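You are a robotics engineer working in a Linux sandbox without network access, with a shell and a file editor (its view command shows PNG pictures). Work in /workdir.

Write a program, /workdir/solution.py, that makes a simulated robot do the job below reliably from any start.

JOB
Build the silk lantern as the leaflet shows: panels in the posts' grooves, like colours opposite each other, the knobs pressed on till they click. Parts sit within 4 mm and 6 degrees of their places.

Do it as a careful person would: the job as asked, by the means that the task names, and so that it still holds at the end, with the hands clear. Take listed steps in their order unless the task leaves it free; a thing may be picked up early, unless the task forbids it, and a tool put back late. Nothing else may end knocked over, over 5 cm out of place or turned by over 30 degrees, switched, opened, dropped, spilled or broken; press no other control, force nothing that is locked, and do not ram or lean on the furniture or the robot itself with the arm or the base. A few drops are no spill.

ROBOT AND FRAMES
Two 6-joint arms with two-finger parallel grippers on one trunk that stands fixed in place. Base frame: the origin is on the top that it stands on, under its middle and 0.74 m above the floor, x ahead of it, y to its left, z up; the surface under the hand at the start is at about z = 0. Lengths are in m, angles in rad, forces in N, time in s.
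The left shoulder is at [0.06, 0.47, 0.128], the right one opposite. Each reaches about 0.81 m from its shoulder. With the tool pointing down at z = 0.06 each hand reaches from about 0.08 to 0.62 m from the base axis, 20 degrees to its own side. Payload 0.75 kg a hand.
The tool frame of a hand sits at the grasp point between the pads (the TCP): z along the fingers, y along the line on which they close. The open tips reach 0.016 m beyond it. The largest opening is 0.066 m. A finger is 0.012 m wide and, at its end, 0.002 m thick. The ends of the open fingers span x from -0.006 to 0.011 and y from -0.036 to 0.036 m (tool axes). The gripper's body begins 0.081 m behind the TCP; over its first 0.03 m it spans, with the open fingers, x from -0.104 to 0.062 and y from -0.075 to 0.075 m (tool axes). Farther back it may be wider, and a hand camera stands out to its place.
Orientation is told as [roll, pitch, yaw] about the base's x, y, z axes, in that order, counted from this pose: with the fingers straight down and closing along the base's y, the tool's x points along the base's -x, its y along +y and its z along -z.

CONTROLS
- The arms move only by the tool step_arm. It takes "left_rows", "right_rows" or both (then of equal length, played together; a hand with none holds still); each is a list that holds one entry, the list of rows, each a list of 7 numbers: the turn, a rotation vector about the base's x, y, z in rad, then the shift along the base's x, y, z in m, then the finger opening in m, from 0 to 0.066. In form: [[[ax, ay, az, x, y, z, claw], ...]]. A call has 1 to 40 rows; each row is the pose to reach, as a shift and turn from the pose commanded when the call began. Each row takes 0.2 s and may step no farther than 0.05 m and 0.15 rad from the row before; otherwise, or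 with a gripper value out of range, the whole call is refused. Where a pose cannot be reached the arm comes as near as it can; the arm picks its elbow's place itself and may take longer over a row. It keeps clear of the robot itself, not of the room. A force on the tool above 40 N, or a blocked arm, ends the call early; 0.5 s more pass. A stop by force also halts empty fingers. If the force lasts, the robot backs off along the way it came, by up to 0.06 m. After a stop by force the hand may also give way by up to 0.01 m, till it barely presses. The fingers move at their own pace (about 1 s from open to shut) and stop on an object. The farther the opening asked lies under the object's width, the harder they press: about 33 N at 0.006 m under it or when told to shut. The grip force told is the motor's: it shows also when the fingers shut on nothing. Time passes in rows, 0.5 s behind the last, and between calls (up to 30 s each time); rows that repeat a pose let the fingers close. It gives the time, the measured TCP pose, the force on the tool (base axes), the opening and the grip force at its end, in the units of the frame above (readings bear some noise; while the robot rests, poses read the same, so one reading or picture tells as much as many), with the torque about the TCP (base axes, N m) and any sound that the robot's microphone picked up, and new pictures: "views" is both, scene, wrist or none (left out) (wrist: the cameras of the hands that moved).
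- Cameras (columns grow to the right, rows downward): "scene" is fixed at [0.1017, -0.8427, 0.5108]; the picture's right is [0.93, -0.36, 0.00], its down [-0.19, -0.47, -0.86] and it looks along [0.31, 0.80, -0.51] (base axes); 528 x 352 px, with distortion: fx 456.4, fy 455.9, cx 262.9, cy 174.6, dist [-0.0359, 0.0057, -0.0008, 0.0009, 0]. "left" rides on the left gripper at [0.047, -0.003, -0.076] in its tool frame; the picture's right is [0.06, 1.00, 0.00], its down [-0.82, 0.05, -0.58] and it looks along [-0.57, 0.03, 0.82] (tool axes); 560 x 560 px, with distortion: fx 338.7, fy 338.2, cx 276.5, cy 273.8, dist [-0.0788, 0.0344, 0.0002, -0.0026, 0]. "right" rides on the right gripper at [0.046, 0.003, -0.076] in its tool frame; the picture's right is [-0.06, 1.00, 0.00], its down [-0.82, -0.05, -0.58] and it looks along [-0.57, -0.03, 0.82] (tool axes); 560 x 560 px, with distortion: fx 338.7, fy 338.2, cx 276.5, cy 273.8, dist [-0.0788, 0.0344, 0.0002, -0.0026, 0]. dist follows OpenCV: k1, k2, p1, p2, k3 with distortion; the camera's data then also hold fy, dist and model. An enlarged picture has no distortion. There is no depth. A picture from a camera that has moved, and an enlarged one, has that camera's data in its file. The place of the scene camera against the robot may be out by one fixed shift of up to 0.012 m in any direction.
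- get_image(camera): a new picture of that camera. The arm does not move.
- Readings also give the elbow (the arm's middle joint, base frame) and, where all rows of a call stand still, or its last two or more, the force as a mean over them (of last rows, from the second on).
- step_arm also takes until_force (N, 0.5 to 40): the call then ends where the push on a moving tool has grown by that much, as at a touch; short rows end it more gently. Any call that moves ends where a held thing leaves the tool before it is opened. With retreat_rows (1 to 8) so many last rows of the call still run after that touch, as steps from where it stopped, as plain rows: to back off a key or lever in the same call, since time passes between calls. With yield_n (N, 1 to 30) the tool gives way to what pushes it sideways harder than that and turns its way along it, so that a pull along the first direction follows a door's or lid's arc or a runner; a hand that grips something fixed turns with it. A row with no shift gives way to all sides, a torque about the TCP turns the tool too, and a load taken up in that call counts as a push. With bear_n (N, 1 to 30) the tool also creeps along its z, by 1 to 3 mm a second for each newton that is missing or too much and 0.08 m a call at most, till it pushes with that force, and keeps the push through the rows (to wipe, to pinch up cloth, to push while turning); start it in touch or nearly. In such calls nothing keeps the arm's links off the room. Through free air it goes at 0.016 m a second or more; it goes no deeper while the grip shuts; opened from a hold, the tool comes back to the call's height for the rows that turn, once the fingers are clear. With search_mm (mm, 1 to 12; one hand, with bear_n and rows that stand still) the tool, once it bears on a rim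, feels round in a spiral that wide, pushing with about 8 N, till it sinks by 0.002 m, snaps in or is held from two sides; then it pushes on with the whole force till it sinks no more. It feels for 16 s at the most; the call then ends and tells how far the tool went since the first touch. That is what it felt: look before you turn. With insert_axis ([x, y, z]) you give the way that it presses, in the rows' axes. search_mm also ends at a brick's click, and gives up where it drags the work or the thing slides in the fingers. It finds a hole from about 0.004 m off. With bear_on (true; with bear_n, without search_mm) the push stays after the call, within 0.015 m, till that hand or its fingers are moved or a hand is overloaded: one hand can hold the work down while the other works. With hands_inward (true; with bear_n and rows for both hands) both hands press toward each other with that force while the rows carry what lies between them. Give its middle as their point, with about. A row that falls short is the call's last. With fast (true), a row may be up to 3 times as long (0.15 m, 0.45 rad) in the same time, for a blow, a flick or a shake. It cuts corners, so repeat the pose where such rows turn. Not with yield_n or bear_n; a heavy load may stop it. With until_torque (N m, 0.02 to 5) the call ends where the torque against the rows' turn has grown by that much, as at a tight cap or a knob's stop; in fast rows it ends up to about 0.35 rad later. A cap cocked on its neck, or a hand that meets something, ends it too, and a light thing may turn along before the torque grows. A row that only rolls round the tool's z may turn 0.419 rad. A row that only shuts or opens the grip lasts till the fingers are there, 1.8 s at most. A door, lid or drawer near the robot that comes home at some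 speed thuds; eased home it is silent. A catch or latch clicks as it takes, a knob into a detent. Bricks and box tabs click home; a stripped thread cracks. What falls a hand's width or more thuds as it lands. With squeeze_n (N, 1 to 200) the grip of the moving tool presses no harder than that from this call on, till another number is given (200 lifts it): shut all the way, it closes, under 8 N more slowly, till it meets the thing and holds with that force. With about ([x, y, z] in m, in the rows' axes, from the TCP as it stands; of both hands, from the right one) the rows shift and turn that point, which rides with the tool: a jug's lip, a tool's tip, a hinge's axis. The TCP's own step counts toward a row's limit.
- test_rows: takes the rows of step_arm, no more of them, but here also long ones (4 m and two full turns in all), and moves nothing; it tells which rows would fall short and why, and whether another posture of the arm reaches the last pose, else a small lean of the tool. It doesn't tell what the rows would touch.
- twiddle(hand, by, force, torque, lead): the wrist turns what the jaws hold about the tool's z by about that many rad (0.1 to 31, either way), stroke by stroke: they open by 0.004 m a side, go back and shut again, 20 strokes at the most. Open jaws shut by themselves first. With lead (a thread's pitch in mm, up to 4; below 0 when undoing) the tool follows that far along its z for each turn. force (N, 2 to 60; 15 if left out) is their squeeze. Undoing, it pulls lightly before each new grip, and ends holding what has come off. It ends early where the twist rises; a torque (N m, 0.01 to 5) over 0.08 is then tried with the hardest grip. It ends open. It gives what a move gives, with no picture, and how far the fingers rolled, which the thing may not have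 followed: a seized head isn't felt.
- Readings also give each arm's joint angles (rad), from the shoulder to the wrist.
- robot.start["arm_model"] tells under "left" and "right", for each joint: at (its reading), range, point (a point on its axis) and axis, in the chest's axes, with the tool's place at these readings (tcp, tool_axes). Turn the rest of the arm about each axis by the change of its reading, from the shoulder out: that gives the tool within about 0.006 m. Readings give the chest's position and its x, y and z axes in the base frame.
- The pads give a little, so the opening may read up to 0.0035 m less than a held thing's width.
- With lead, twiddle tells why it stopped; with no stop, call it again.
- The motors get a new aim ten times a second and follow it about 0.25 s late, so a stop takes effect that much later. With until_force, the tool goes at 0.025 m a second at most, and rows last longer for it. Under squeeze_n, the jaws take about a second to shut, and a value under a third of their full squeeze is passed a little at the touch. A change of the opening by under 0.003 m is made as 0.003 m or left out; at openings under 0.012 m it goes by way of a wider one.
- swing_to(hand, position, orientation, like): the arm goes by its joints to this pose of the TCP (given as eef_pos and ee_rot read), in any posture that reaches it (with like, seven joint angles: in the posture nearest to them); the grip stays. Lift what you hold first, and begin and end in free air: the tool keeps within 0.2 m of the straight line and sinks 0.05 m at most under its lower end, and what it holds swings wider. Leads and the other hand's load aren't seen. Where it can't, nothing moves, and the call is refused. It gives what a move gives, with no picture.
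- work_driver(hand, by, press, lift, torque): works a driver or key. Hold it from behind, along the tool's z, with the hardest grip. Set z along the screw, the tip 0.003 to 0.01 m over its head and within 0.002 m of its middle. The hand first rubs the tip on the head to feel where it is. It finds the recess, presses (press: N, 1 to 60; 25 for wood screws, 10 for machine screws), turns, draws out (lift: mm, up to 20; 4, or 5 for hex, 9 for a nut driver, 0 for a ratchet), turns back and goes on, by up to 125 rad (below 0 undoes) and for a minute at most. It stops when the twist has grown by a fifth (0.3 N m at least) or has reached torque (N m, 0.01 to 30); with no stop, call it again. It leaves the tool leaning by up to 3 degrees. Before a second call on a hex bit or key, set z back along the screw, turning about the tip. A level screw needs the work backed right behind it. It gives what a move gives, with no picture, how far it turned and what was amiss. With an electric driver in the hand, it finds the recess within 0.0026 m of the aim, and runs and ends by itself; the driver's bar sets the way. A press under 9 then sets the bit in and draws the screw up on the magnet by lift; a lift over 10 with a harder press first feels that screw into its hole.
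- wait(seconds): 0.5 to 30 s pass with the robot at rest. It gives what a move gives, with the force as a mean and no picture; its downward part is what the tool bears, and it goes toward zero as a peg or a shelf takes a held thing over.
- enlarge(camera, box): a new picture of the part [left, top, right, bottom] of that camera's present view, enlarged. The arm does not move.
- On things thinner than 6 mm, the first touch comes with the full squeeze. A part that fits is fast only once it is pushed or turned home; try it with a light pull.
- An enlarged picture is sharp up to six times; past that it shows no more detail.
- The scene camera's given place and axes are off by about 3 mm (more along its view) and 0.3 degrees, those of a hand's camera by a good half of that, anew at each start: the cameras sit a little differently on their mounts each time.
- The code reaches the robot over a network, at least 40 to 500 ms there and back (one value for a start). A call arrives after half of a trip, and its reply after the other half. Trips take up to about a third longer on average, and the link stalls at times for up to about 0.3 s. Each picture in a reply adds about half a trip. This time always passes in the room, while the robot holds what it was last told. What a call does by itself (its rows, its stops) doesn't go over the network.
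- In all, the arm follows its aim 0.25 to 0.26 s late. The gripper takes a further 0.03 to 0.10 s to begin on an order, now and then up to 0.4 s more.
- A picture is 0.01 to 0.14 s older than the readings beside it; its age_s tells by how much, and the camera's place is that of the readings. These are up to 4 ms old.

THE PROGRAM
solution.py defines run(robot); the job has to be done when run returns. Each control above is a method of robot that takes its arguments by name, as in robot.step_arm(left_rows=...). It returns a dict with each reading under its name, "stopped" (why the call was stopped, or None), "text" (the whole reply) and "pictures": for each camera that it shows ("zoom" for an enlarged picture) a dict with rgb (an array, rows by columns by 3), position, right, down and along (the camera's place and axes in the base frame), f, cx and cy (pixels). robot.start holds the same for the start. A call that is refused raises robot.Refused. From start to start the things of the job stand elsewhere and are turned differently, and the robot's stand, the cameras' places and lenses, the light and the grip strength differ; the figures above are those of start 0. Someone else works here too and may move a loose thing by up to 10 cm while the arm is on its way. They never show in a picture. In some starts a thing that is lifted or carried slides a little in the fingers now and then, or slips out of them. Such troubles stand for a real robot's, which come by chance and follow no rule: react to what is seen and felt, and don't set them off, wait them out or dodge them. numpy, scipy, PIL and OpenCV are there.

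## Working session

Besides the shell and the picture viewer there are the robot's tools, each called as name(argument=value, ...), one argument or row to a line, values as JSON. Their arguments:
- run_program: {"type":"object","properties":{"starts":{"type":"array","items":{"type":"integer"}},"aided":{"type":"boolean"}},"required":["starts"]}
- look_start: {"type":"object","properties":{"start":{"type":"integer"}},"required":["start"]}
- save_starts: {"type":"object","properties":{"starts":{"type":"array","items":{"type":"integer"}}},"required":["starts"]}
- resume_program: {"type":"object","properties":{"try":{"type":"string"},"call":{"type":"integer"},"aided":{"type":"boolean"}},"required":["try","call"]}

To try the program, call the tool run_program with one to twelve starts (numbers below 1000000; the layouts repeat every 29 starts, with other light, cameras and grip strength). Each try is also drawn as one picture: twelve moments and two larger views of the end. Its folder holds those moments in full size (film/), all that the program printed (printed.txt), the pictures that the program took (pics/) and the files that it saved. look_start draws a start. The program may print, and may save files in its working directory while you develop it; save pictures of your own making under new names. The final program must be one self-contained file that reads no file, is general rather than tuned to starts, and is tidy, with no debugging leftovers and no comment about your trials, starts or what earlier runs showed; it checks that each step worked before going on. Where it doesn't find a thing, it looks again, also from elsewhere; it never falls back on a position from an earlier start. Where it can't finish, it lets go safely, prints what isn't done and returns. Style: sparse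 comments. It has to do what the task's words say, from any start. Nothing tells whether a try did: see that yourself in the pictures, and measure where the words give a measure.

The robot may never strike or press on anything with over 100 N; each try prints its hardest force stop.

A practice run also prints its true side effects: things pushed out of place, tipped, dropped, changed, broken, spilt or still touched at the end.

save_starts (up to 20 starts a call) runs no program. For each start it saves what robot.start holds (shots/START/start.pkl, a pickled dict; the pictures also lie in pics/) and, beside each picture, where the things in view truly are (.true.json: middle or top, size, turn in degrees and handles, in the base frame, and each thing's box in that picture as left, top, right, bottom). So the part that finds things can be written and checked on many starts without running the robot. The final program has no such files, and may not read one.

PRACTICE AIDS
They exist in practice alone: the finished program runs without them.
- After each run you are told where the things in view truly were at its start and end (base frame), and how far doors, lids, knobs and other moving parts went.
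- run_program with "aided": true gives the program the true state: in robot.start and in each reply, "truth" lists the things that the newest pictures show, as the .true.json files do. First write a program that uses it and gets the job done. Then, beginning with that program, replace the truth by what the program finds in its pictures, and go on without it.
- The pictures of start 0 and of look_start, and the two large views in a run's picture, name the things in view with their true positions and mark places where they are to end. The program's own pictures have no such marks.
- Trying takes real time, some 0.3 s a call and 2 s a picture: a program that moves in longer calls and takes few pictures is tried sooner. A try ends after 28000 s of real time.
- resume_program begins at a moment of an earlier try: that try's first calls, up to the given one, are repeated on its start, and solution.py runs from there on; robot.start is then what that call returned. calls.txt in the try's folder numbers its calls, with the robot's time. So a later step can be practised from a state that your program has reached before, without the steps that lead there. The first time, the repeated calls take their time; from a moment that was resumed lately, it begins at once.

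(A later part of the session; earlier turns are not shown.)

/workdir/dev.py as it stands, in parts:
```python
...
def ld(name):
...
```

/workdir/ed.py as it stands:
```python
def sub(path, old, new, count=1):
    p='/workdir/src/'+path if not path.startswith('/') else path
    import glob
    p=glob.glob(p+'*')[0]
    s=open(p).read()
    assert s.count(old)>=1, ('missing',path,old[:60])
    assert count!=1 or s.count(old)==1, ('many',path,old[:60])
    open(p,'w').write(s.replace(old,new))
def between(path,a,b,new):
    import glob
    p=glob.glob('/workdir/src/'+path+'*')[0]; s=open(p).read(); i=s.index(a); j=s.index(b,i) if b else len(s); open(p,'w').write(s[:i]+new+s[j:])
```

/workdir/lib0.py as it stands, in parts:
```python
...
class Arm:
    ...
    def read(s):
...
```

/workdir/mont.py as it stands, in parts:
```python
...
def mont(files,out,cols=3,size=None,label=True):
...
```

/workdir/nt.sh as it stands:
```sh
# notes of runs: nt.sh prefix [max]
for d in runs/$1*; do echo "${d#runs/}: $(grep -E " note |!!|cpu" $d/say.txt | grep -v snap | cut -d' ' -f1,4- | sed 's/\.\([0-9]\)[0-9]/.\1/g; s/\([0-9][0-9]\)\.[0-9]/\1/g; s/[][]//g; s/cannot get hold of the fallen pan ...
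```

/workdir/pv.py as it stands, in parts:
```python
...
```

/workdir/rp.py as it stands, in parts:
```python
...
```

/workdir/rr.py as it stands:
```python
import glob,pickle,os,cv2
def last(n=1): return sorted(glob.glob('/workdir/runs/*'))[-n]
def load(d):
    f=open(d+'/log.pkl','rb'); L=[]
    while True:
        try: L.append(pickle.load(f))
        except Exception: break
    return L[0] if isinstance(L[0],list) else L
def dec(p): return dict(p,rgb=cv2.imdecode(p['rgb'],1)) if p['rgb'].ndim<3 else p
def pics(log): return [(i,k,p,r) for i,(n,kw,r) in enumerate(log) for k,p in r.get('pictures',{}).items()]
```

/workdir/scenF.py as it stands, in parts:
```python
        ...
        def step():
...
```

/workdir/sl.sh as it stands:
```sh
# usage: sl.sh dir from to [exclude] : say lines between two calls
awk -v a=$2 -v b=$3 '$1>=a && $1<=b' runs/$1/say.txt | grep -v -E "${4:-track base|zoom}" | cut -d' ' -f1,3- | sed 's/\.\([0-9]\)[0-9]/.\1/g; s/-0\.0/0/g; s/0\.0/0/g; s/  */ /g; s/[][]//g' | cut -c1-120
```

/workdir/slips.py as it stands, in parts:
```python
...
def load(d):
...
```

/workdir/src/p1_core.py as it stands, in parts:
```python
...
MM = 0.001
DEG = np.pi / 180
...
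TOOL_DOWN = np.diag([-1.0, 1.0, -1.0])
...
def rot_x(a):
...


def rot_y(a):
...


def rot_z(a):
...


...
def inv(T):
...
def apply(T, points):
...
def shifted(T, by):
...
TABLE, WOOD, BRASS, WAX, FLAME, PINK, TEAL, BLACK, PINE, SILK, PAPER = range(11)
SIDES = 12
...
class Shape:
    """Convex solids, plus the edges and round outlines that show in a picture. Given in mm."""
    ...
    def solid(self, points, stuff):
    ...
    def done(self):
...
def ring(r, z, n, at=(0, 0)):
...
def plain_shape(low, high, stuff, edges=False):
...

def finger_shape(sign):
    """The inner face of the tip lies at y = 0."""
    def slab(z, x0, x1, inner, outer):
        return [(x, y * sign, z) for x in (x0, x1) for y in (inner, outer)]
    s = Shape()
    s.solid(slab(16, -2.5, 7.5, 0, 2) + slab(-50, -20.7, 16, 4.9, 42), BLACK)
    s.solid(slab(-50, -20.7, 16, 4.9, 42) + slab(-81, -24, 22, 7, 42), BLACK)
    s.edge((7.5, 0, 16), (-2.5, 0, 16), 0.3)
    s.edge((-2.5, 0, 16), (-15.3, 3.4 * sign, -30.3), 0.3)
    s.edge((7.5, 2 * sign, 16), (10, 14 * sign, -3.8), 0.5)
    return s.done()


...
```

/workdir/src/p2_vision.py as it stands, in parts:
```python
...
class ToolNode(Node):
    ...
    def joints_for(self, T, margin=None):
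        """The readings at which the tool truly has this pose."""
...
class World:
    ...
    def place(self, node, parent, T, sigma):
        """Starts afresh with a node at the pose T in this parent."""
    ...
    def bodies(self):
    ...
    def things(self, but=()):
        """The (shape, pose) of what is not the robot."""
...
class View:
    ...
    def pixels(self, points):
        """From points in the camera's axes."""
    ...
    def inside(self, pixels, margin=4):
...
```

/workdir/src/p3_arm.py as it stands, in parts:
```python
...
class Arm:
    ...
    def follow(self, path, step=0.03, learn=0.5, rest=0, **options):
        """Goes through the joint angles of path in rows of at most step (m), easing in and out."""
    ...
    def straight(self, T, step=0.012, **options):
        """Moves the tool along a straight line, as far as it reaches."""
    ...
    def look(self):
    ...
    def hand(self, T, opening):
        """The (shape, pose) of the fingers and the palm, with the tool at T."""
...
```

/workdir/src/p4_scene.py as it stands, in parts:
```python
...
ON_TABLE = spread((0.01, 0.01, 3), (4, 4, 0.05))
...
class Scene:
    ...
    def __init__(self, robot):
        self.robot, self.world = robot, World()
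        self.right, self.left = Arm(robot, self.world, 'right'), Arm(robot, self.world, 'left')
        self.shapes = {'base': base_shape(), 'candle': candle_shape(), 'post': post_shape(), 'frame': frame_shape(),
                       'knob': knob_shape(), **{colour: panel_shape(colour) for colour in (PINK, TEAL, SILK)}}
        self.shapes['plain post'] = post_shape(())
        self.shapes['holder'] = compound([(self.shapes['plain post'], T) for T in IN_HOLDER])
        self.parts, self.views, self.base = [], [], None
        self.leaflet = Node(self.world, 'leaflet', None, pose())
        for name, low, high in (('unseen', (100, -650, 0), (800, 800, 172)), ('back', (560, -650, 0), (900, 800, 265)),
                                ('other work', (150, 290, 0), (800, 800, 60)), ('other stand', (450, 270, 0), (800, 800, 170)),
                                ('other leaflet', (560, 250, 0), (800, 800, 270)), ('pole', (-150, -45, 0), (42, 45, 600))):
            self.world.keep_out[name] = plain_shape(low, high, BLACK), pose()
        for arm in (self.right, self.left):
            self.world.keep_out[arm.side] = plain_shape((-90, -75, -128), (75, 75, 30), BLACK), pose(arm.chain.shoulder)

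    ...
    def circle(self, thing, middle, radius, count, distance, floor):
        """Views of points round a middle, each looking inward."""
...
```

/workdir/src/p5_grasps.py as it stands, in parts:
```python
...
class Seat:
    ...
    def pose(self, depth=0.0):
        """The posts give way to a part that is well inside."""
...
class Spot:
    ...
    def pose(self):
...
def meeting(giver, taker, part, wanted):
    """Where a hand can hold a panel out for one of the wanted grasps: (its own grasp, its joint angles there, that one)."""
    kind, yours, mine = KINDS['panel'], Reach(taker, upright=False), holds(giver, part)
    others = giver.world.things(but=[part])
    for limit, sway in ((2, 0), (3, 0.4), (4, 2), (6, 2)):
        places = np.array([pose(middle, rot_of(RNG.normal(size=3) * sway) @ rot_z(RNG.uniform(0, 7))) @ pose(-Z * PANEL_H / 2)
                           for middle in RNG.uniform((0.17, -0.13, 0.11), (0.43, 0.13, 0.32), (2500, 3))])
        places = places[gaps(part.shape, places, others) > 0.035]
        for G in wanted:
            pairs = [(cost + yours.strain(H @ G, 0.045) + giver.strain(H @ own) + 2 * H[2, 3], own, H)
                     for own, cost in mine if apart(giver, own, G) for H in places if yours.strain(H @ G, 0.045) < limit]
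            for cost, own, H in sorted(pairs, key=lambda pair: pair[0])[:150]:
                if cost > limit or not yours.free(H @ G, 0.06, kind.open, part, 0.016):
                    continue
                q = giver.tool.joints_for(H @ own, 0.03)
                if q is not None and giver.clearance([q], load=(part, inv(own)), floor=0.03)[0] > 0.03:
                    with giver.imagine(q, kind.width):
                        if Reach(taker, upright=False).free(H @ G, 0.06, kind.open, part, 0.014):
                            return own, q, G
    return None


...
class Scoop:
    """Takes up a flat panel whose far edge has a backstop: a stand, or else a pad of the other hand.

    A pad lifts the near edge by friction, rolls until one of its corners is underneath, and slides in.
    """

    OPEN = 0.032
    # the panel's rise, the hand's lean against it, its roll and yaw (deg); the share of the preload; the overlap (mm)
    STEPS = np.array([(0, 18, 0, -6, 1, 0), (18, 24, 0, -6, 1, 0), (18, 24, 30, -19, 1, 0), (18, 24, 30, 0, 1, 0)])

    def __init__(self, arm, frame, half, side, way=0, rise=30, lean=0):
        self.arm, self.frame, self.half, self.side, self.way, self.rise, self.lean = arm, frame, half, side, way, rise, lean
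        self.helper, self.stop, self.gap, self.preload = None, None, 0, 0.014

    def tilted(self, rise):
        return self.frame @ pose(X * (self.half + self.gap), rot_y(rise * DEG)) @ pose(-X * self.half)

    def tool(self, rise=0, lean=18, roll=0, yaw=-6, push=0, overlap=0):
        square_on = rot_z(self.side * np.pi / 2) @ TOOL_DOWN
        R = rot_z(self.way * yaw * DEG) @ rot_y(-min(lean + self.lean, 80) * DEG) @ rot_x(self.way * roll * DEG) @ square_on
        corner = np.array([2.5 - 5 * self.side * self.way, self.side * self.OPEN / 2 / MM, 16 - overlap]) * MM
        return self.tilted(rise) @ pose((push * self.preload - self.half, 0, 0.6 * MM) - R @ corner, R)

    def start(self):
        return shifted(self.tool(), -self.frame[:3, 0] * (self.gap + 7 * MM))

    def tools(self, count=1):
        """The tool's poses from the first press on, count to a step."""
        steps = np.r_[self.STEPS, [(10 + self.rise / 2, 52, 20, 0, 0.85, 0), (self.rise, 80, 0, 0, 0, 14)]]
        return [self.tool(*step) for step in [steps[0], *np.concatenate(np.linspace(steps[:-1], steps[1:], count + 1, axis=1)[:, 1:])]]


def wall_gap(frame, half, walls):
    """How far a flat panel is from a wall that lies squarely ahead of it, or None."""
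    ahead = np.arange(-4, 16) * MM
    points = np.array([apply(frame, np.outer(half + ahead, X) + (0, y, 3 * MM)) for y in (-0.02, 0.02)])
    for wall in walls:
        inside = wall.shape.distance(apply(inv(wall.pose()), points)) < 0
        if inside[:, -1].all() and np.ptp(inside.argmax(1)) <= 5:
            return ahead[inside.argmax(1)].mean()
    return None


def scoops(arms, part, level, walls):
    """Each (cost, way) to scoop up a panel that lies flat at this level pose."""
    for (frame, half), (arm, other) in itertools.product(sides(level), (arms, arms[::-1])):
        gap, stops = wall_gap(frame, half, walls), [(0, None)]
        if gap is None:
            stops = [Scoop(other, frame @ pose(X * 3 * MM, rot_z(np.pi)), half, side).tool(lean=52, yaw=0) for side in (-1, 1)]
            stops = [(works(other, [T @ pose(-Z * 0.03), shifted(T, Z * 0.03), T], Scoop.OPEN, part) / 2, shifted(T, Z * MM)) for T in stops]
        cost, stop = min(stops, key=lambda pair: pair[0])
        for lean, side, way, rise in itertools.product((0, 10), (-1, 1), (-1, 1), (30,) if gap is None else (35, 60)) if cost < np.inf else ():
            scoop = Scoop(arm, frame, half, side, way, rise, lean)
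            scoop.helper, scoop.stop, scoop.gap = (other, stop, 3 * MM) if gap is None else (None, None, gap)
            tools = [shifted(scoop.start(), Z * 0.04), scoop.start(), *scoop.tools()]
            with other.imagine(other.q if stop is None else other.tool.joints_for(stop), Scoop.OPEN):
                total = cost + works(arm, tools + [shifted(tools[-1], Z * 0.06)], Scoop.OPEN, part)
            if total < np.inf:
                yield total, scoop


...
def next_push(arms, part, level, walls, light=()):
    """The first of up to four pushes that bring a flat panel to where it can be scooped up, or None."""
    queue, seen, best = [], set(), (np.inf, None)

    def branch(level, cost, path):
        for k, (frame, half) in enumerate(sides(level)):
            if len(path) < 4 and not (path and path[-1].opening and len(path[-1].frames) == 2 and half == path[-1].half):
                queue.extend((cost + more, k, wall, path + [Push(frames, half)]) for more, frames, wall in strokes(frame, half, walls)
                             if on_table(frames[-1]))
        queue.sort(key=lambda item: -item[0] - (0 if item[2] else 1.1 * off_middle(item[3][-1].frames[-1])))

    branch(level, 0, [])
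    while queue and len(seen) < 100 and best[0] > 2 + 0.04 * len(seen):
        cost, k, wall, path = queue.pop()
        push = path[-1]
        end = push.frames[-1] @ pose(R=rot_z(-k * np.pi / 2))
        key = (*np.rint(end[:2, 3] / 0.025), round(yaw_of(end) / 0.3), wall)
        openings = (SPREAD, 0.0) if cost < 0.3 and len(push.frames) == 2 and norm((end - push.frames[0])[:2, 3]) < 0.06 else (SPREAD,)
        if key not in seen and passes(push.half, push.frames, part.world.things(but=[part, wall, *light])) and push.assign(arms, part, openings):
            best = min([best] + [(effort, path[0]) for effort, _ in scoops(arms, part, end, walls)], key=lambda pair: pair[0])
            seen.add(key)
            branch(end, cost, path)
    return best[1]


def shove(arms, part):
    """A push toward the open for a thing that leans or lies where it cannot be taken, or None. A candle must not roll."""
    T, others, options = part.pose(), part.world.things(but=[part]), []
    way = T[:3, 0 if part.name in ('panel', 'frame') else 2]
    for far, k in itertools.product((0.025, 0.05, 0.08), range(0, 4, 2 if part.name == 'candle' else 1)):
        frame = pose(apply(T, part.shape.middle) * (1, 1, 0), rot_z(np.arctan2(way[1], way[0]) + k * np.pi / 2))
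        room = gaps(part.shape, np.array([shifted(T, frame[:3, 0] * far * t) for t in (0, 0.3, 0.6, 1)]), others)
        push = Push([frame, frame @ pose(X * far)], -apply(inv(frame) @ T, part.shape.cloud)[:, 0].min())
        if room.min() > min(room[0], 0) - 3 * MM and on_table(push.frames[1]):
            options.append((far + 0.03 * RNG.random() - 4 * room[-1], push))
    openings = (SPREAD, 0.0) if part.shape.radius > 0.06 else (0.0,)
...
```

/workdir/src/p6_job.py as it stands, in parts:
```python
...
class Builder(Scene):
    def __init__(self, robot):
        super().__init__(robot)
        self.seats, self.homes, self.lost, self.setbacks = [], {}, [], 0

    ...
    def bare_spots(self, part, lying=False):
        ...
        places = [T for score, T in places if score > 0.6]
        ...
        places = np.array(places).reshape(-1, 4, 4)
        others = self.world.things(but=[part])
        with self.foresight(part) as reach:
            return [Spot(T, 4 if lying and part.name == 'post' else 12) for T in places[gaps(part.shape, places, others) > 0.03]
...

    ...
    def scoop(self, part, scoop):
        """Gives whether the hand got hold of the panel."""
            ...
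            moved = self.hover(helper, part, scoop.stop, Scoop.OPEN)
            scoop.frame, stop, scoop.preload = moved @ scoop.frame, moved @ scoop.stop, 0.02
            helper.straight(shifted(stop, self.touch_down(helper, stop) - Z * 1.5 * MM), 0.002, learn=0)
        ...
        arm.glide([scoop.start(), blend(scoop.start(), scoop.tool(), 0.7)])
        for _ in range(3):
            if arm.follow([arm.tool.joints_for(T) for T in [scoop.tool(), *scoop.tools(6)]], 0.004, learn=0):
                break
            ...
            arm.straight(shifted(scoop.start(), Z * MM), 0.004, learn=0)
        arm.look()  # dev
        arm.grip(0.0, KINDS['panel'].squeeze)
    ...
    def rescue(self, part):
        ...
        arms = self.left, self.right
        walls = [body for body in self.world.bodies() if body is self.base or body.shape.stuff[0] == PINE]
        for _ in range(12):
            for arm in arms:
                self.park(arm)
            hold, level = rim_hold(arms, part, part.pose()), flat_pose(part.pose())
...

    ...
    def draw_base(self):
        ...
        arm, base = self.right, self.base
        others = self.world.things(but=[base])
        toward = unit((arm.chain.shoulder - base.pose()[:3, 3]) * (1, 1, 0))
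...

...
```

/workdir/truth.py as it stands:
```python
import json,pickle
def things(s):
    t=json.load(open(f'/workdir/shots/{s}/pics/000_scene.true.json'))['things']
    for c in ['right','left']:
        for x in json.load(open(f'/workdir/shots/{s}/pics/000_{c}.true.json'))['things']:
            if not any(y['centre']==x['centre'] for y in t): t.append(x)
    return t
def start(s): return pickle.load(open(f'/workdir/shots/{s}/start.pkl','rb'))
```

run_program(
  starts=[100,106,101,103],
)

```text
start 100: the program ran to its end; ended at 1518 s after 523 calls; force stops 2, the hardest at 43 N; side effects: none; picture: runs/048_start100/film.png
truly, at the start (base frame, m): lantern base middle [0.324, -0.206, 0.015], turned 31.0 degrees; battery candle middle [0.494, -0.165, 0.033], turned 66.0 degrees; grooved post middle [0.449, -0.402, 0.088], turned -96.0 degrees; grooved post middle [0.442, -0.461, 0.088], turned -6.0 degrees; grooved post middle [0.502, -0.468, 0.088], turned -96.0 degrees; grooved post middle [0.508, -0.408, 0.088], turned 174.0 degrees; pink silk panel middle [0.475, 0.119, 0.065], turned 1.0 degrees; teal silk panel middle [0.476, 0.078, 0.065], turned 1.0 degrees; pink silk panel middle [0.478, -0.019, 0.065], turned 1.0 degrees; teal silk panel middle [0.477, 0.032, 0.065], turned 1.0 degrees; lantern frame middle [0.224, 0.054, 0.006], turned -53.0 degrees; brass knob middle [0.38, -0.498, 0.013], turned -152.0 degrees; brass knob middle [0.233, -0.358, 0.013], turned 70.0 degrees; brass knob middle [0.162, -0.317, 0.013], turned -47.0 degrees; poppy stem middle [0.5, 0.357, 0.075], turned -90.0 degrees; stepped block middle [0.365, 0.55, 0.027], turned -90.0 degrees
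truly, at the end (base frame, m): lantern base middle [0.297, -0.274, 0.015], turned 30.0 degrees; battery candle middle [0.494, -0.165, 0.033], turned 66.0 degrees; grooved post middle [0.449, -0.402, 0.088], turned -96.0 degrees; grooved post middle [0.442, -0.461, 0.088], turned -6.0 degrees; grooved post middle [0.502, -0.468, 0.088], turned -96.0 degrees; grooved post middle [0.508, -0.408, 0.088], turned 174.0 degrees; pink silk panel middle [0.475, 0.119, 0.065], turned 1.0 degrees; teal silk panel middle [0.476, 0.078, 0.065], turned 1.0 degrees; pink silk panel middle [0.203, -0.113, 0.002], turned -141.0 degrees; teal silk panel middle [0.477, 0.032, 0.065], turned 1.0 degrees; lantern frame middle [0.24, 0.074, 0.006], turned -38.0 degrees; brass knob middle [0.38, -0.498, 0.013], turned -152.0 degrees; brass knob middle [0.479, -0.526, 0.013], turned 91.0 degrees; brass knob middle [0.233, -0.358, 0.013], turned 70.0 degrees; brass knob middle [0.162, -0.317, 0.013], turned -47.0 degrees; leaf collar middle [0.26, 0.435, 0.011], turned -60.0 degrees

start 106: the program ran to its end; ended at 1360 s after 448 calls; force stops 0; side effects: lantern panel2 is still touched; picture: runs/048_start106/film.png
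truly, at the start (base frame, m): lantern base middle [0.303, -0.207, 0.015], turned 19.0 degrees; battery candle middle [0.275, -0.38, 0.033], turned -91.0 degrees; grooved post middle [0.465, -0.346, 0.088], turned -87.0 degrees; grooved post middle [0.468, -0.406, 0.088], turned 3.0 degrees; grooved post middle [0.528, -0.403, 0.088], turned -87.0 degrees; grooved post middle [0.525, -0.343, 0.088], turned -177.0 degrees; pink silk panel middle [0.484, 0.073, 0.065], turned -2.0 degrees; teal silk panel middle [0.482, 0.031, 0.065], turned -2.0 degrees; pink silk panel middle [0.479, -0.065, 0.065], turned -2.0 degrees; teal silk panel middle [0.481, -0.015, 0.065], turned -2.0 degrees; lantern frame middle [0.199, 0.051, 0.006], turned 136.0 degrees; brass knob middle [0.403, -0.436, 0.013], turned -76.0 degrees; brass knob middle [0.34, -0.408, 0.013], turned -132.0 degrees; brass knob middle [0.343, -0.356, 0.013], turned 112.0 degrees; brass knob middle [0.531, -0.141, 0.013], turned -50.0 degrees; stepped block middle [0.365, 0.55, 0.027], turned -90.0 degrees
truly, at the end (base frame, m): lantern base middle [0.329, -0.202, 0.015], turned 17.0 degrees; battery candle middle [0.275, -0.38, 0.033], turned -91.0 degrees; grooved post middle [0.465, -0.346, 0.088], turned -87.0 degrees; grooved post middle [0.468, -0.406, 0.088], turned 3.0 degrees; grooved post middle [0.528, -0.403, 0.088], turned -87.0 degrees; grooved post middle [0.525, -0.343, 0.088], turned -177.0 degrees; pink silk panel middle [0.506, 0.065, 0.065], turned -5.0 degrees; teal silk panel middle [0.503, 0.026, 0.065], turned -5.0 degrees; pink silk panel middle [0.304, 0.473, 0.244], turned -90.0 degrees; teal silk panel middle [0.499, -0.019, 0.065], turned -5.0 degrees; lantern frame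 middle [0.199, 0.051, 0.006], turned 136.0 degrees; brass knob middle [0.403, -0.436, 0.013], turned -76.0 degrees; brass knob middle [0.34, -0.408, 0.013], turned -132.0 degrees; brass knob middle [0.343, -0.356, 0.013], turned 112.0 degrees; brass knob middle [0.531, -0.141, 0.013], turned -50.0 degrees; leaf collar middle [0.26, 0.435, 0.011], turned -60.0 degrees

start 101: the program ran to its end; ended at 1497 s after 555 calls; force stops 0; side effects: lantern panel2 is still touched; picture: runs/048_start101/film.png
truly, at the start (base frame, m): lantern base middle [0.315, -0.22, 0.015], turned -80.0 degrees; battery candle middle [0.22, -0.362, 0.033], turned -32.0 degrees; grooved post middle [0.457, -0.375, 0.088], turned -102.0 degrees; grooved post middle [0.445, -0.434, 0.088], turned -12.0 degrees; grooved post middle [0.503, -0.446, 0.088], turned -102.0 degrees; grooved post middle [0.516, -0.388, 0.088], turned 168.0 degrees; pink silk panel middle [0.471, 0.113, 0.065], turned -2.0 degrees; teal silk panel middle [0.47, 0.071, 0.065], turned -2.0 degrees; pink silk panel middle [0.467, -0.025, 0.065], turned -2.0 degrees; teal silk panel middle [0.469, 0.025, 0.065], turned -2.0 degrees; lantern frame middle [0.169, 0.012, 0.006], turned 81.0 degrees; brass knob middle [0.455, -0.256, 0.013], turned -125.0 degrees; brass knob middle [0.376, -0.476, 0.013], turned -71.0 degrees; brass knob middle [0.195, -0.442, 0.013], turned -24.0 degrees; brass knob middle [0.254, -0.467, 0.013], turned 81.0 degrees; poppy stem middle [0.5, 0.357, 0.075], turned -90.0 degrees
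truly, at the end (base frame, m): lantern base middle [0.33, -0.216, 0.015], turned -80.0 degrees; battery candle middle [0.22, -0.362, 0.033], turned -32.0 degrees; grooved post middle [0.457, -0.375, 0.088], turned -102.0 degrees; grooved post middle [0.445, -0.434, 0.088], turned -12.0 degrees; grooved post middle [0.503, -0.446, 0.088], turned -102.0 degrees; grooved post middle [0.516, -0.388, 0.088], turned 168.0 degrees; pink silk panel middle [0.496, 0.108, 0.065], turned -5.0 degrees; teal silk panel middle [0.493, 0.07, 0.065], turned -5.0 degrees; pink silk panel middle [0.294, 0.473, 0.237], turned 0.0 degrees; teal silk panel middle [0.49, 0.024, 0.065], turned -5.0 degrees; lantern frame middle [0.169, 0.012, 0.006], turned 81.0 degrees; brass knob middle [0.455, -0.256, 0.013], turned -125.0 degrees; brass knob middle [0.376, -0.476, 0.013], turned -71.0 degrees; brass knob middle [0.195, -0.442, 0.013], turned -24.0 degrees; brass knob middle [0.254, -0.467, 0.013], turned 81.0 degrees; leaf collar middle [0.26, 0.435, 0.011], turned -60.0 degrees

start 103: the program ran to its end; ended at 1430 s after 442 calls; force stops 4, the hardest at 50 N; side effects: lantern frame is still touched; picture: runs/048_start103/film.png
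truly, at the start (base frame, m): lantern base middle [0.184, -0.209, 0.015], turned -78.0 degrees; battery candle middle [0.4, -0.289, 0.033], turned 144.0 degrees; grooved post middle [0.405, -0.411, 0.088], turned -85.0 degrees; grooved post middle [0.41, -0.471, 0.088], turned 5.0 degrees; grooved post middle [0.47, -0.466, 0.088], turned -85.0 degrees; grooved post middle [0.465, -0.406, 0.088], turned -175.0 degrees; pink silk panel middle [0.431, 0.14, 0.065], turned -13.0 degrees; teal silk panel middle [0.422, 0.099, 0.065], turned -13.0 degrees; pink silk panel middle [0.4, 0.005, 0.065], turned -13.0 degrees; teal silk panel middle [0.411, 0.055, 0.065], turned -13.0 degrees; lantern frame middle [0.25, 0.066, 0.006], turned -179.0 degrees; brass knob middle [0.522, -0.421, 0.013], turned -12.0 degrees; brass knob middle [0.508, -0.273, 0.013], turned -153.0 degrees; brass knob middle [0.344, -0.114, 0.013], turned 158.0 degrees; brass knob middle [0.307, -0.47, 0.013], turned 106.0 degrees; panel holder middle [0.416, 0.075, 0.014], turned -103.0 degrees
truly, at the end (base frame, m): lantern base middle [0.122, -0.215, 0.015], turned -84.0 degrees; battery candle middle [0.4, -0.289, 0.033], turned 144.0 degrees; grooved post middle [0.405, -0.411, 0.088], turned -85.0 degrees; grooved post middle [0.41, -0.471, 0.088], turned 5.0 degrees; grooved post middle [0.47, -0.466, 0.088], turned -85.0 degrees; grooved post middle [0.465, -0.406, 0.088], turned -175.0 degrees; pink silk panel middle [0.432, 0.14, 0.065], turned -14.0 degrees; teal silk panel middle [0.422, 0.1, 0.065], turned -14.0 degrees; pink silk panel middle [0.25, -0.228, 0.002], turned 6.0 degrees; teal silk panel middle [0.411, 0.055, 0.065], turned -14.0 degrees; lantern frame middle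 [0.219, -0.482, 0.048], turned 180.0 degrees; brass knob middle [0.522, -0.421, 0.013], turned -12.0 degrees; brass knob middle [0.508, -0.273, 0.013], turned -153.0 degrees; brass knob middle [0.307, -0.417, 0.013], turned 156.0 degrees; brass knob middle [0.307, -0.471, 0.013], turned 106.0 degrees; leaf collar middle [0.26, 0.435, 0.011], turned -60.0 degrees
Setback: the right arm is held up
Setback: the frame was missed
Setback: cannot get hold of the fallen panel
Setback: cannot get hold of the fallen panel
Setback: cannot get hold of the fallen panel
Setback: cannot get hold of the fallen panel
Setback: cannot get hold of the fallen panel
Setback: cannot get hold of the fallen panel
```

```bash
cd /workdir; sed -i 's/cut -c1-60/sed "s\/stopped in row \\([0-9]*\\) (\\(.\\).*\/STOP\\1\\2\/; s\/found panel\/fp\/" | cut -c1-60/' nt.sh; ./nt.sh 048 50
```

```text
048_start100: 51 LAID 0|61 fp 1.5 162 -173 2.5 90|66 push right 0.0 162 -173 149 -125|89 fp 1.6 152 -127 2.5 90|93 fp 1.5 153 -125 2.5 90|95 push right 0.0 153 -125 104 -136|118 fp 1.5 104 -139 2.5 90|122 fp 1.5 105 -137 3.2 89|124 push right 0.0 105 -137 112 -72|133 STOP6r|152 fp 1.7 106 -70 7.1 89|156 fp 1.7 107 -71 5.3 89|157 scoop left True 107 -71 -0.3 -0.9 1 -1 30 10|184 scooped 3.5|189 GOT 0 left|196 LAID 1|206 fp 1.7 163 -102 7.7 89|210 fp 1.7 163 -103 5.5 89|211 push right 0.0 163 -103 133 -115|239 fp 1.7 132 -115 6.3 89|243 fp 1.6 132 -115 5.3 89|244 push right 0.0 132 -115 247 -80|270 fp 1.7 240 -82 7.2 89|274 fp 1.7 240 -80 4.9 89|275 push left 0.0 240 -80 192 -96|298 fp 1.7 194 -95 5.5 89|302 fp 1.6 194 -94 4.4 89|304 push right 0.0 194 -94 147 -108|325 fp 1.7 146 -109 5.9 89|329 fp 1.7 146 -110 3.9 89|331 push left 0.0 146 -110 142 -78|359 fp 1.7 144 -76 6.1 89|363 fp 1.6 144 -75 4.5 89|364 push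 right 0.0 144 -75 144 -100|385 fp 1.6 144 -100 4.4 89|389 fp 1.6 144 -102 4.2 89|391 push right 0.0 144 -102 112 -96|420 fp 1.6 109 -97 4.9 89|424 fp 1.7 110 -95 4.6 89|425 scoop left True 110 -95 -0.2 -0.9 1 -1 30 10|445 STOP9l|453 scooped 3.5|458 GOT 1 left|464 LAID 2|474 fp 0.4 290 -304 2.5 90|478 fp 0.1 285 -286 2.5 90|488 fp 0.2 293 -287 2.5 90|503 fp 0.4 300 -293 2.5 90|504 fp 0.3 310 -291 2.5 90|522 fp 0.4 307 -285 2.5 90|
048_start101: 51 LAID 0|61 fp 1.0 162 -128 2.5 90|66 fp 1.3 163 -125 10 89|68 push right 0.0 163 -125 139 -134|90 fp 1.3 141 -133 2.5 90|94 fp 1.4 141 -136 2.5 90|96 push right 0.0 141 -136 92 -179|126 fp 1.2 83 -186 2.5 90|130 fp 1.4 83 -188 2.5 90|132 push right 0.0 83 -188 112 -203|160 fp 1.3 117 -204 2.5 90|164 fp 1.4 116 -202 2.5 90|166 push right 0.0 116 -202 194 -251|201 fp 1.6 193 -251 5.9 89|205 fp 1.6 194 -252 5.0 89|207 scoop right False 194 -252 0.9 0.1 1 -1 60 10|223 scooped 3.5|224 GOT 0 right|230 LAID 1|241 fp 1.6 180 138 2.5 90|245 fp 1.5 179 140 2.5 90|246 push left 0.0 179 140 240 164|275 fp 1.6 247 167 2.5 90|279 fp 1.5 248 166 2.5 90|280 push left 0.0 248 166 270 142|310 fp 1.6 273 141 2.5 90|314 fp 1.6 273 138 2.5 90|315 push left 0.0 273 138 366 17|356 fp 1.5 363 15 2.5 90|360 fp 1.6 362 17 2.5 90|361 scoop right False 362 17 1.0 -0.0 1 1 35 10|379 scooped 3.5|380 GOT 1 right|386 LAID 2|396 fp 1.5 242 140 2.5 90|400 fp 1.5 241 142 2.5 90|401 push left 0.0 241 142 302 118|429 fp 1.7 306 123 2.5 90|433 fp 1.6 306 123 2.5 90|435 push left 0.0 306 123 360 59|468 fp 1.7 358 81 5.7 88|472 fp 1.6 359 80 2.5 90|473 push left 0.0 359 80 382 71|497 fp 1.6 371 76 2.5 90|501 fp 1.6 372 74 2.5 90|503 scoop left False 372 74 0.9 -0.3 -1 -1 60 10|520 scooped 0.0|528 fp 1.7 379 61 2.5 90|532 fp 1.6 380 58 2.5 90|533 scoop left False 380 58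 1.0 -0.1 -1 1 35 10|
048_start103: 48 LAID 0|58 fp 1.6 388 -158 19 89|62 fp 1.5 387 -157 16 89|64 aside False frame right 0.2 -0.4 0.0 0.0 -1.0|76 STOP7r|80 STOP5r|87 right arm is held up|91 push left 0.0 387 -157 384 -181|115 fp 0.4 605 -83 2.5 90|119 fp 1.5 388 -182 13 88|121 push right 0.0 388 -182 385 -207|143 fp 0.9 292 -8.3 156 31|147 fp 1.1 383 -205 2.5 90|151 fp 0.7 384 -204 2.5 90|155 fp 1.2 383 -206 2.5 90|157 aside False knob right 0.2 -0.4 0.0 0.0 -1.0|161 OUT OF REACH|165 push right 0.0 383 -206 351 -209|193 fp 1.6 348 -207 2.5 90|197 fp 1.6 349 -207 2.5 90|198 push right 0.0 349 -207 314 -210|232 fp 1.7 313 -210 2.5 90|236 fp 1.6 312 -209 2.5 90|238 scoop right False 312 -209 -0.9 -0.2 -1 1 35 10|253 scooped 0.0|261 fp 1.6 298 -215 2.5 90|265 fp 1.7 297 -215 2.5 90|266 scoop right False 297 -215 -0.9 -0.1 -1 1 35 10|281 scooped 0.0|289 fp 1.7 287 -217 2.5 90|293 fp 1.6 287 -217 2.5 90|295 aside False frame right 0.2 -0.4 0.0 0.0 -1.0|305 frame was missed|318 found frame 1.3 275 -416 18 11|319 aside False frame right 0.2 -0.4 0.0 0.0 -1.0|332 STOP6r|337 aside False knob right 0.3 -0.4 0.0 0.0 -1.0|354 push right 0.0 287 -217 263 -222|377 fp 1.7 275 -220 2.5 90|381 fp 1.6 275 -220 2.5 90|382 push right 0.0 275 -220 250 -224|405 fp 1.5 259 -223 4.6 88|405 fp 1.2 259 -223 4.8 88|407 fp 1.6 258 -224 4.0 89|408 push right 0.0 258 -224 234 -227|430 fp 1.3 249 -227 5.3 88|430 fp 1.4 249 -227 4.4 88|432 CANT|442 FAIL gave up after too many setbacks|442 564 371|
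048_start106: 75 LAID 0|77 OUT OF REACH|85 fp 1.3 162 -224 2.5 90|90 fp 1.2 161 -223 2.5 90|92 scoop right False 161 -223 0.9 0.2 1 -1 35 10|107 scooped 0.0|115 fp 1.4 186 -222 2.5 90|119 fp 1.4 188 -222 2.5 90|120 scoop right False 188 -222 0.9 0.3 1 -1 35 10|133 scooped 3.6|134 GOT 0 right|140 LAID 1|149 fp 1.4 151 -260 2.5 90|153 fp 1.3 151 -259 2.5 90|155 push right 0.0 151 -259 177 -259|189 fp 1.4 178 -259 2.5 90|193 fp 1.6 178 -259 5.8 89|195 scoop right False 178 -259 0.9 0.2 1 -1 35 10|208 scooped 0.0|216 fp 1.3 188 -254 2.5 90|220 fp 1.3 190 -255 2.5 90|222 scoop right False 190 -255 0.9 0.2 1 -1 60 10|235 scooped 0.0|243 fp 1.3 198 -257 2.5 90|245 fp 1.3 198 -256 2.5 90|247 scoop right False 198 -256 0.9 0.2 1 -1 35 10|261 scooped 3.5|262 GOT 1 right|269 LAID 2|279 fp 1.5 362 134 2.5 90|283 fp 1.7 362 134 6.0 89|284 push left 0.0 362 134 353 103|314 fp 1.6 354 100 2.5 90|318 fp 1.5 354 100 2.5 90|319 push left 0.0 354 100 354 68|347 fp 1.6 353 69 6.6 89|351 fp 1.5 354 68 2.5 90|352 push left 0.0 354 68 374 69|387 fp 1.7 374 70 5.3 89|391 fp 1.6 374 69 4.4 89|392 scoop left False 374 69 1.0 -0.0 -1 -1 35 10|411 scooped 0.0|419 fp 1.7 387 69 2.5 90|423 fp 1.6 386 68 2.5 90|425 scoop left False 386 68 1.0 -0.0 -1 -1 35 10|443 scooped 4.0|444 GOT 2 left|448 238 430|
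```

```bash
cd /workdir && export OMP_NUM_THREADS=1 && ./sl.sh 048_start103 63 90 "track base|zoom|guess|track panel" | head -14; rm -f v/a.png; python - <<'E'
exec(open('/workdir/dev.py').read())
L=load('/workdir/runs/048_start103')
for i in list(range(72,88))+list(range(328,336)):
    n,kw,r=L[i]
    if 'right_eef_pos' in r: print(i,n,len(kw.get('right_rows',[[]])[0]),r['right_eef_pos'],r['right_ee_rot'],r['right_opening'],r['right_ft_force'],(r.get('stopped') or '')[:20])
E
python pv.py 048_start106 6 250 106 132 207 234 260 410
```

```text
64 note aside False frame right 0.2 -0.4 0 0 -1.0
66 track frame 0.8 385 0.9 45352
68 track frame 0.8 408 0.9 56062
73 grip frame 27.3 0.9 1.0 -0.4 1.2
76 !! step_arm stopped in row 7 (right hand): the force on the tool passed its limit at 47 N (the readings are from afte
80 !! step_arm stopped in row 5 (right hand): the force on the tool passed its limit at 50 N (the readings are from afte
84 !! step_arm stopped in row 5 (right hand): the force on the tool passed its limit at 50 N (the readings are from afte
87 note the right arm is held up
72 step_arm 8 [0.1985, 0.0416, 0.0148] [0.002, 0.021, 1.62] 0.0519 [0.5, 1.0, 0.9] 
73 step_arm 2 [0.1993, 0.0415, 0.0146] [-0.002, 0.021, 1.616] 0.0273 [0.5, 0.5, 4.5] 
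74 step_arm 6 [0.1996, 0.0411, 0.045] [-0.002, 0.029, 1.616] 0.0273 [0.9, 0.2, -2.7] 
75 step_arm 40 [0.3001, -0.3275, 0.1448] [0.234, 0.375, -0.845] 0.0273 [2.4, 0.6, -1.0] 
76 step_arm 9 [0.2806, -0.398, 0.0899] [0.145, 0.082, -1.105] 0.0293 [3.4, 2.1, 0.6] stopped in row 7 (ri
77 wait 0 [0.2806, -0.3976, 0.0903] [0.145, 0.084, -1.105] 0.029 [2.4, 2.9, -0.4] 
78 swing_to 0 [0.2806, -0.3963, 0.0907] [0.147, 0.091, -1.115] 0.0287 [2.2, 1.4, 0.6] 
79 step_arm 2 [0.2804, -0.3974, 0.1087] [0.143, 0.084, -1.112] 0.0273 [1.2, 0.4, -2.8] 
80 step_arm 6 [0.283, -0.4089, 0.089] [0.168, 0.021, -1.147] 0.0299 [6.7, 1.0, -0.3] stopped in row 5 (ri
81 wait 0 [0.2831, -0.4084, 0.0895] [0.168, 0.022, -1.147] 0.0299 [4.7, 2.8, 0.2] 
82 swing_to 0 [0.2838, -0.4073, 0.0897] [0.171, 0.026, -1.168] 0.0293 [2.4, 1.5, 0.9] 
83 step_arm 2 [0.2827, -0.4074, 0.1076] [0.171, 0.021, -1.164] 0.0275 [1.3, 0.4, -2.7] 
84 step_arm 6 [0.2845, -0.4129, 0.0884] [0.173, -0.005, -1.168] 0.0293 [6.3, 2.9, -1.1] stopped in row 5 (ri
85 wait 0 [0.2849, -0.4127, 0.0888] [0.171, -0.003, -1.171] 0.029 [1.3, 1.6, -0.2] 
86 swing_to 0 [0.2848, -0.4119, 0.0891] [0.173, 0.005, -1.182] 0.0287 [0.7, 2.0, 0.1] 
87 step_arm 2 [0.2835, -0.4114, 0.1077] [0.176, 0.0, -1.181] 0.0275 [2.7, 1.5, -2.4] 
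328 step_arm 6 [0.2793, -0.4701, 0.0739] [-0.195, 0.019, 0.524] 0.0273 [0.0, -0.4, -3.1] 
329 step_arm 37 [0.2509, -0.4899, 0.0577] [0.007, -0.01, 1.562] 0.0281 [3.9, 2.0, 1.4] 
331 step_arm 6 [0.2514, -0.4951, 0.0213] [0.007, -0.044, 1.583] 0.0258 [3.5, 2.4, 9.4] 
332 step_arm 6 [0.2537, -0.4963, 0.0186] [0.0, -0.042, 1.581] 0.0258 [2.3, 0.5, 5.7] stopped in row 6 (ri
333 wait 0 [0.2538, -0.4963, 0.0187] [-0.002, -0.042, 1.581] 0.0258 [-0.2, 0.1, 3.9] 
334 swing_to 0 [0.2539, -0.4963, 0.0188] [-0.002, -0.042, 1.581] 0.0258 [1.1, 0.8, 3.8] 
335 step_arm 2 [0.2544, -0.4966, 0.0191] [-0.002, -0.04, 1.583] 0.0397 [0.4, 0.4, 0.0] 
```

View /workdir/v/a.png

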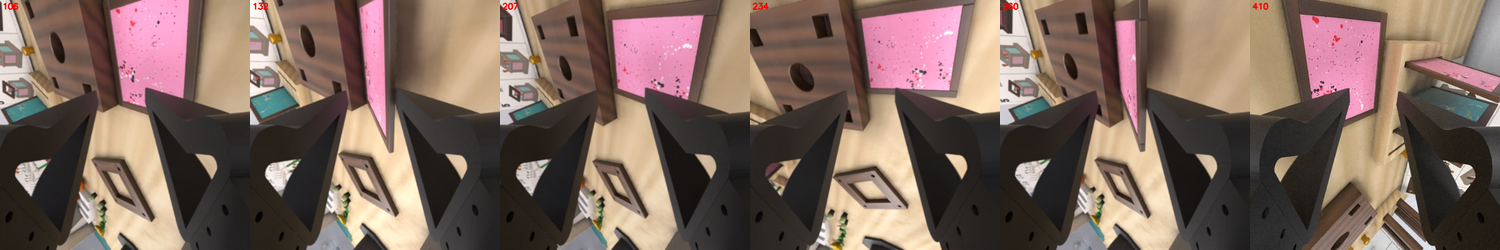

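```bash
cd /workdir && export OMP_NUM_THREADS=1 && rm -f v/a.png; ls runs/048_start103/film | tr '\n' ' '; grep -n "def things" -A6 src/p2_vision.py; python - <<'E'
exec(open('/workdir/dev.py').read())
L=load('/workdir/runs/048_start103')
print([i for i,k,p,r in pics(L) if 86<i<100 or 300<i<340])
ims=[cv2.imread(f)[...,::-1] for f in sorted(glob.glob('/workdir/runs/048_start103/film/*'))]
print([i.shape for i in ims][-3:])
P={i:dec(p)['rgb'] for i,k,p,r in pics(L)}
mont([ims[3],ims[-1]]+[P[i] for i in P if 305<i<319][:2]+[P[330]],'v/a.png',5,300)
E
```

```text
00_0s.png 01_27s.png 02_77s.png 03_117s.png 04_189s.png 05_244s.png 06_404s.png 07_527s.png 08_747s.png 09_949s.png 10_1290s.png 11_1430s.png 141:    def things(self, but=()):
142-        """The (shape, pose) of what is not the robot."""
143-        return [(body.shape, body.pose()) for body in self.bodies() if body.shape.stuff[0] != BLACK and body not in but]
144-
145-
146-# ---------------------------------------------------------------- pictures
147-
[93, 310, 312, 314, 316, 318, 321, 323, 330, 339]
[(400, 640, 3), (400, 640, 3), (400, 640, 3)]
```

View /workdir/v/a.png

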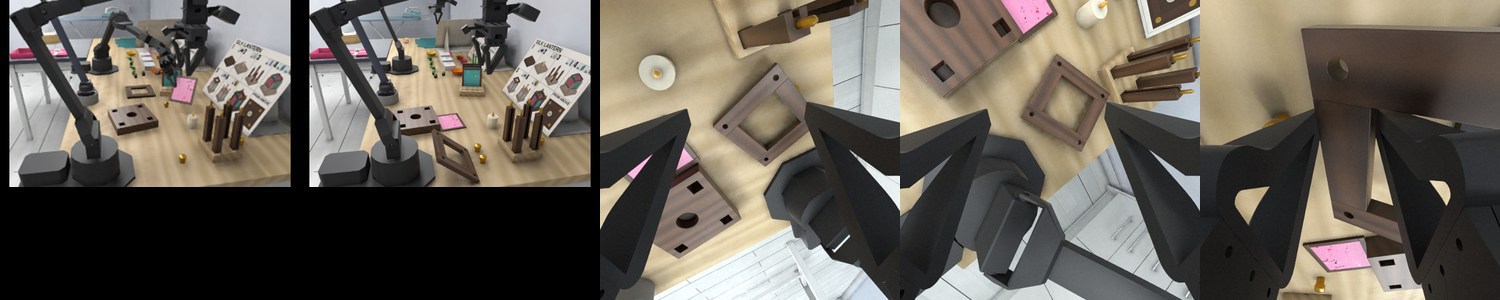

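```bash
cd /workdir && export OMP_NUM_THREADS=1 && rm -f v/a.png; python sv.py 048_start103 310 312 >/dev/null 2>&1; python - <<'E'
exec(open('/workdir/dev.py').read())
ims=[]
for c in (310,312):
    b=ld('048_start103_%d'%c); v=b.right.view; im=v.rgb.copy(); C=inv(v.pose())
    for r,z,col in ((.105,.012,(255,0,0)),(.075,.07,(0,255,0))):
        p=apply(C,ring(r,z,60,(.06,-.47))); 
        for u in v.pixels(p[p[:,2]>.02]): cv2.circle(im,tuple(int(x) for x in np.clip(u,-99,999)),2,col,-1)
    ims.append(im[230:])
cv2.imwrite('v/a.png',np.hstack(ims)[...,::-1])
E
```

```text
(no output)
```

View /workdir/v/a.png

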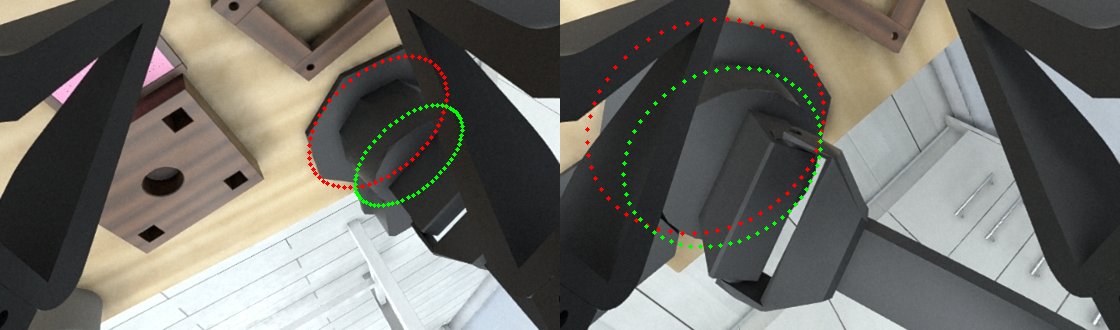

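```bash
cd /workdir && export OMP_NUM_THREADS=1 && cat > /tmp/e.py <<'E'
import sys; sys.path.insert(0,'/workdir')
from ed import *
sub('p1','def finger_shape(','''def foot_shape():
    """What an arm stands on, about its shoulder."""
    s = Shape()
    s.solid(np.r_[ring(114, -128, SIDES), ring(114, -114, SIDES)], BLACK)
    s.solid(np.r_[ring(84, -128, SIDES), ring(84, 30, SIDES)], BLACK)
    return s.done()


def finger_shape(''')
sub('p4',"plain_shape((-90, -75, -128), (75, 75, 30), BLACK), pose(arm.chain.shoulder)","foot_shape(), pose(arm.chain.shoulder)")
sub('p2','''        return [(body.shape, body.pose()) for body in self.bodies() if body.shape.stuff[0] != BLACK and body not in but]
''','''        return [(body.shape, body.pose()) for body in self.bodies() if body.shape.stuff[0] != BLACK and body not in but]

    def obstacles(self, but=()):
        return self.things(but) + list(self.keep_out.values())
''')
sub('p5',"others = giver.world.things(but=[part])","others = giver.world.obstacles(but=[part])")
sub('p5',"part.world.things(but=[part, wall, *light])","part.world.obstacles(but=[part, wall, *light])")
sub('p5',"part.pose(), part.world.things(but=[part]), []","part.pose(), part.world.obstacles(but=[part]), []")
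sub('p6',"        others = self.world.things(but=[part])\n        with self.foresight","        others = self.world.obstacles(but=[part])\n        with self.foresight")
sub('p6',"others = self.world.things(but=[base])","others = self.world.obstacles(but=[base])")
between('p5','    OPEN = 0.032','def wall_gap(','''    OPEN = 0.032

    def __init__(self, arm, frame, half, side, way=0, rise=30, lean=0):
        self.arm, self.frame, self.half, self.side, self.way, self.rise, self.lean = arm, frame, half, side, way, rise, lean
        self.helper, self.stop, self.wall, self.gap = None, None, None, 3 * MM

    def tilted(self, rise):
        return self.frame @ pose(X * (self.half + self.gap), rot_y(rise * DEG)) @ pose(-X * self.half)

    def tool(self, rise=0, lean=18, roll=0, yaw=-6, overlap=0, push=0):
        """The panel's rise, the hand's lean against it, its roll and yaw are in degrees, the rest in mm."""
        square_on = rot_z(self.side * np.pi / 2) @ TOOL_DOWN
        R = rot_z(self.way * yaw * DEG) @ rot_y(-min(lean + self.lean, 80) * DEG) @ rot_x(self.way * roll * DEG) @ square_on
        corner = np.array([2.5 - 5 * self.side * self.way, self.side * self.OPEN / 2 / MM, 16 - overlap]) * MM
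        return self.tilted(rise) @ pose((push * MM - self.half, 0, 0.6 * MM) - R @ corner, R)

    def start(self):
        return shifted(self.tool(), -self.frame[:3, 0] * (self.gap + 7 * MM))

    def tools(self, count=1, share=1):
        """The tool's poses from the first press on, count to a step. A stand slides away, while a hand springs back."""
        steps = [(0, 18, 0, -6, 0), (18, 24, 0, -6, 0), (18, 24, 30, -19, 0), (18, 24, 30, 0, 0),
                 (10 + self.rise / 2, 52, 20, 0, 0), (self.rise, 80, 0, 0, 13)]
        steps = np.c_[steps, share * np.array((7, 10, 12, 14, 15, 10) if self.wall else (19, 19, 19, 19, 16, 0))]
        return [self.tool(*step) for step in [steps[0], *np.concatenate(np.linspace(steps[:-1], steps[1:], count + 1, axis=1)[:, 1:])]]


''')
sub('p5','''    """How far a flat panel is from a wall that lies squarely ahead of it, or None."""''','''    """The wall that lies squarely ahead of a flat panel and how far off, or None and the gap to leave for a hand."""''')
sub('p5','''            return ahead[inside.argmax(1)].mean()
    return None''','''            return wall, ahead[inside.argmax(1)].mean()
    return None, 3 * MM''')
sub('p5',"gap, stops = wall_gap(frame, half, walls), [(0, None)]\n        if gap is None:","(wall, gap), stops = wall_gap(frame, half, walls), [(0, None)]\n        if not wall:")
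sub('p5',"frame @ pose(X * 3 * MM, rot_z(np.pi))","frame @ pose(X * gap, rot_z(np.pi))")
sub('p5',"(30,) if gap is None else (35, 60))","(35, 60) if wall else (30,))")
sub('p5',"scoop.helper, scoop.stop, scoop.gap = (other, stop, 3 * MM) if gap is None else (None, None, gap)","scoop.helper, scoop.stop, scoop.wall, scoop.gap = None if wall else other, stop, wall, gap")
sub('p5',"self.wall, self.gap = None, None, None, 3 * MM","self.wall, self.gap = None, None, None, 0")
sub('p6',"scoop.frame, stop, scoop.preload = moved @ scoop.frame, moved @ scoop.stop, 0.02","scoop.frame, stop = moved @ scoop.frame, moved @ scoop.stop")
between('p6',"        for _ in range(3):\n            if arm.follow([arm.tool.joints_for(T) for T in [scoop.tool()","        arm.look()  # dev",'''        for share in (1, 0.75, 0.55):
            if arm.follow([arm.tool.joints_for(T) for T in [scoop.tool(), *scoop.tools(6, share)]], 0.004, learn=0):
                break
            scoop.frame = shifted(scoop.frame, Z * 0.5 * MM)
            arm.straight(shifted(scoop.start(), Z * MM), 0.004, learn=0)
        if scoop.wall:
            scoop.gap += 0.01
            self.backstops.append(scoop.wall)
            self.world.place(scoop.wall, None, shifted(scoop.wall.pose(), scoop.frame[:3, 0] * 0.01), ON_TABLE)
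''')
sub('p6',"self.seats, self.homes, self.lost, self.setbacks = [], {}, [], 0","self.seats, self.homes, self.lost, self.backstops, self.setbacks = [], {}, [], [], 0")
sub('p6','''        walls = [body for body in self.world.bodies() if body is self.base or body.shape.stuff[0] == PINE]
        for _ in range(12):
''','''        for _ in range(12):
            walls = [self.base] + [body for body in self.world.bodies() if body.shape.stuff[0] == PINE and self.backstops.count(body) < 2]
''')
E
python /tmp/e.py; sed -n '/    def place/,/    def things/p' src/p2_vision.py | head -40; ./sl.sh 048_start100 455 475 "guess|track panel" | head; python - <<'E'
exec(open('/workdir/dev.py').read())
L=load('/workdir/runs/048_start100')
P={i:dec(p)['rgb'] for i,k,p,r in pics(L)}
mont([P[i] for i in P if 415<i<475][:9:1],'v/a.png',9,160); print([i for i in P if 415<i<475])
E
```

```text
    def place(self, node, parent, T, sigma):
        """Starts afresh with a node at the pose T in this parent."""
        node.parent, node.T = parent, T
        self.P[node.part] = self.P[:, node.part] = 0
        self.P[node.part, node.part] = np.diag(np.square(sigma))

    def doubt(self, node, sigma, about=None):
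        """Widens a node's uncertainty; about is the frame of sigma, as a pose in the node."""
        A = np.eye(6) if about is None else adjoint(about)
        self.P[node.part, node.part] += A @ np.diag(np.square(sigma)) @ A.T

    def joints_moved(self, tool, q):
        keep = np.exp(-(np.abs(q - tool.q) / 0.08 + norm(q - tool.q) / 0.3) ** 2)
        play = slice(tool.part.stop - 6, tool.part.stop)
        self.P[play] *= keep[:, None]
        self.P[:, play] *= keep
        self.P[play, play] += np.diag((1 - keep ** 2) * tool.PLAY ** 2)
        tool.T = np.r_[tool.T[:-6], tool.T[-6:] * keep]
        tool.q = q

    def nudge(self, d):
        for node in self.nodes:
            if d[node.part].any():
                node.nudge(d[node.part])

    def update(self, H, miss, sigma):
        gain = np.linalg.solve(H @ self.P @ H.T + np.diag(np.square(sigma)), H @ self.P).T
        self.nudge(gain @ miss)
        self.P = self.P - gain @ H @ self.P

    def snapshot(self):
        return self.P.copy(), [(node, node.parent, node.T, node.shape) for node in self.nodes]

    def restore(self, saved):
        self.P[:len(saved[0]), :len(saved[0])] = saved[0]
        for node, node.parent, node.T, node.shape in saved[1]:
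            pass

    def relative(self, node, to):
        """How the state moves a node as seen from another, in that one's axes."""
458 note GOT 1 left
464 note LAID 2
474 note found panel 0.4 290.5 -304.5 2.5 90
[416, 418, 420, 422, 424, 428, 436, 452, 459, 470, 472, 474]
```

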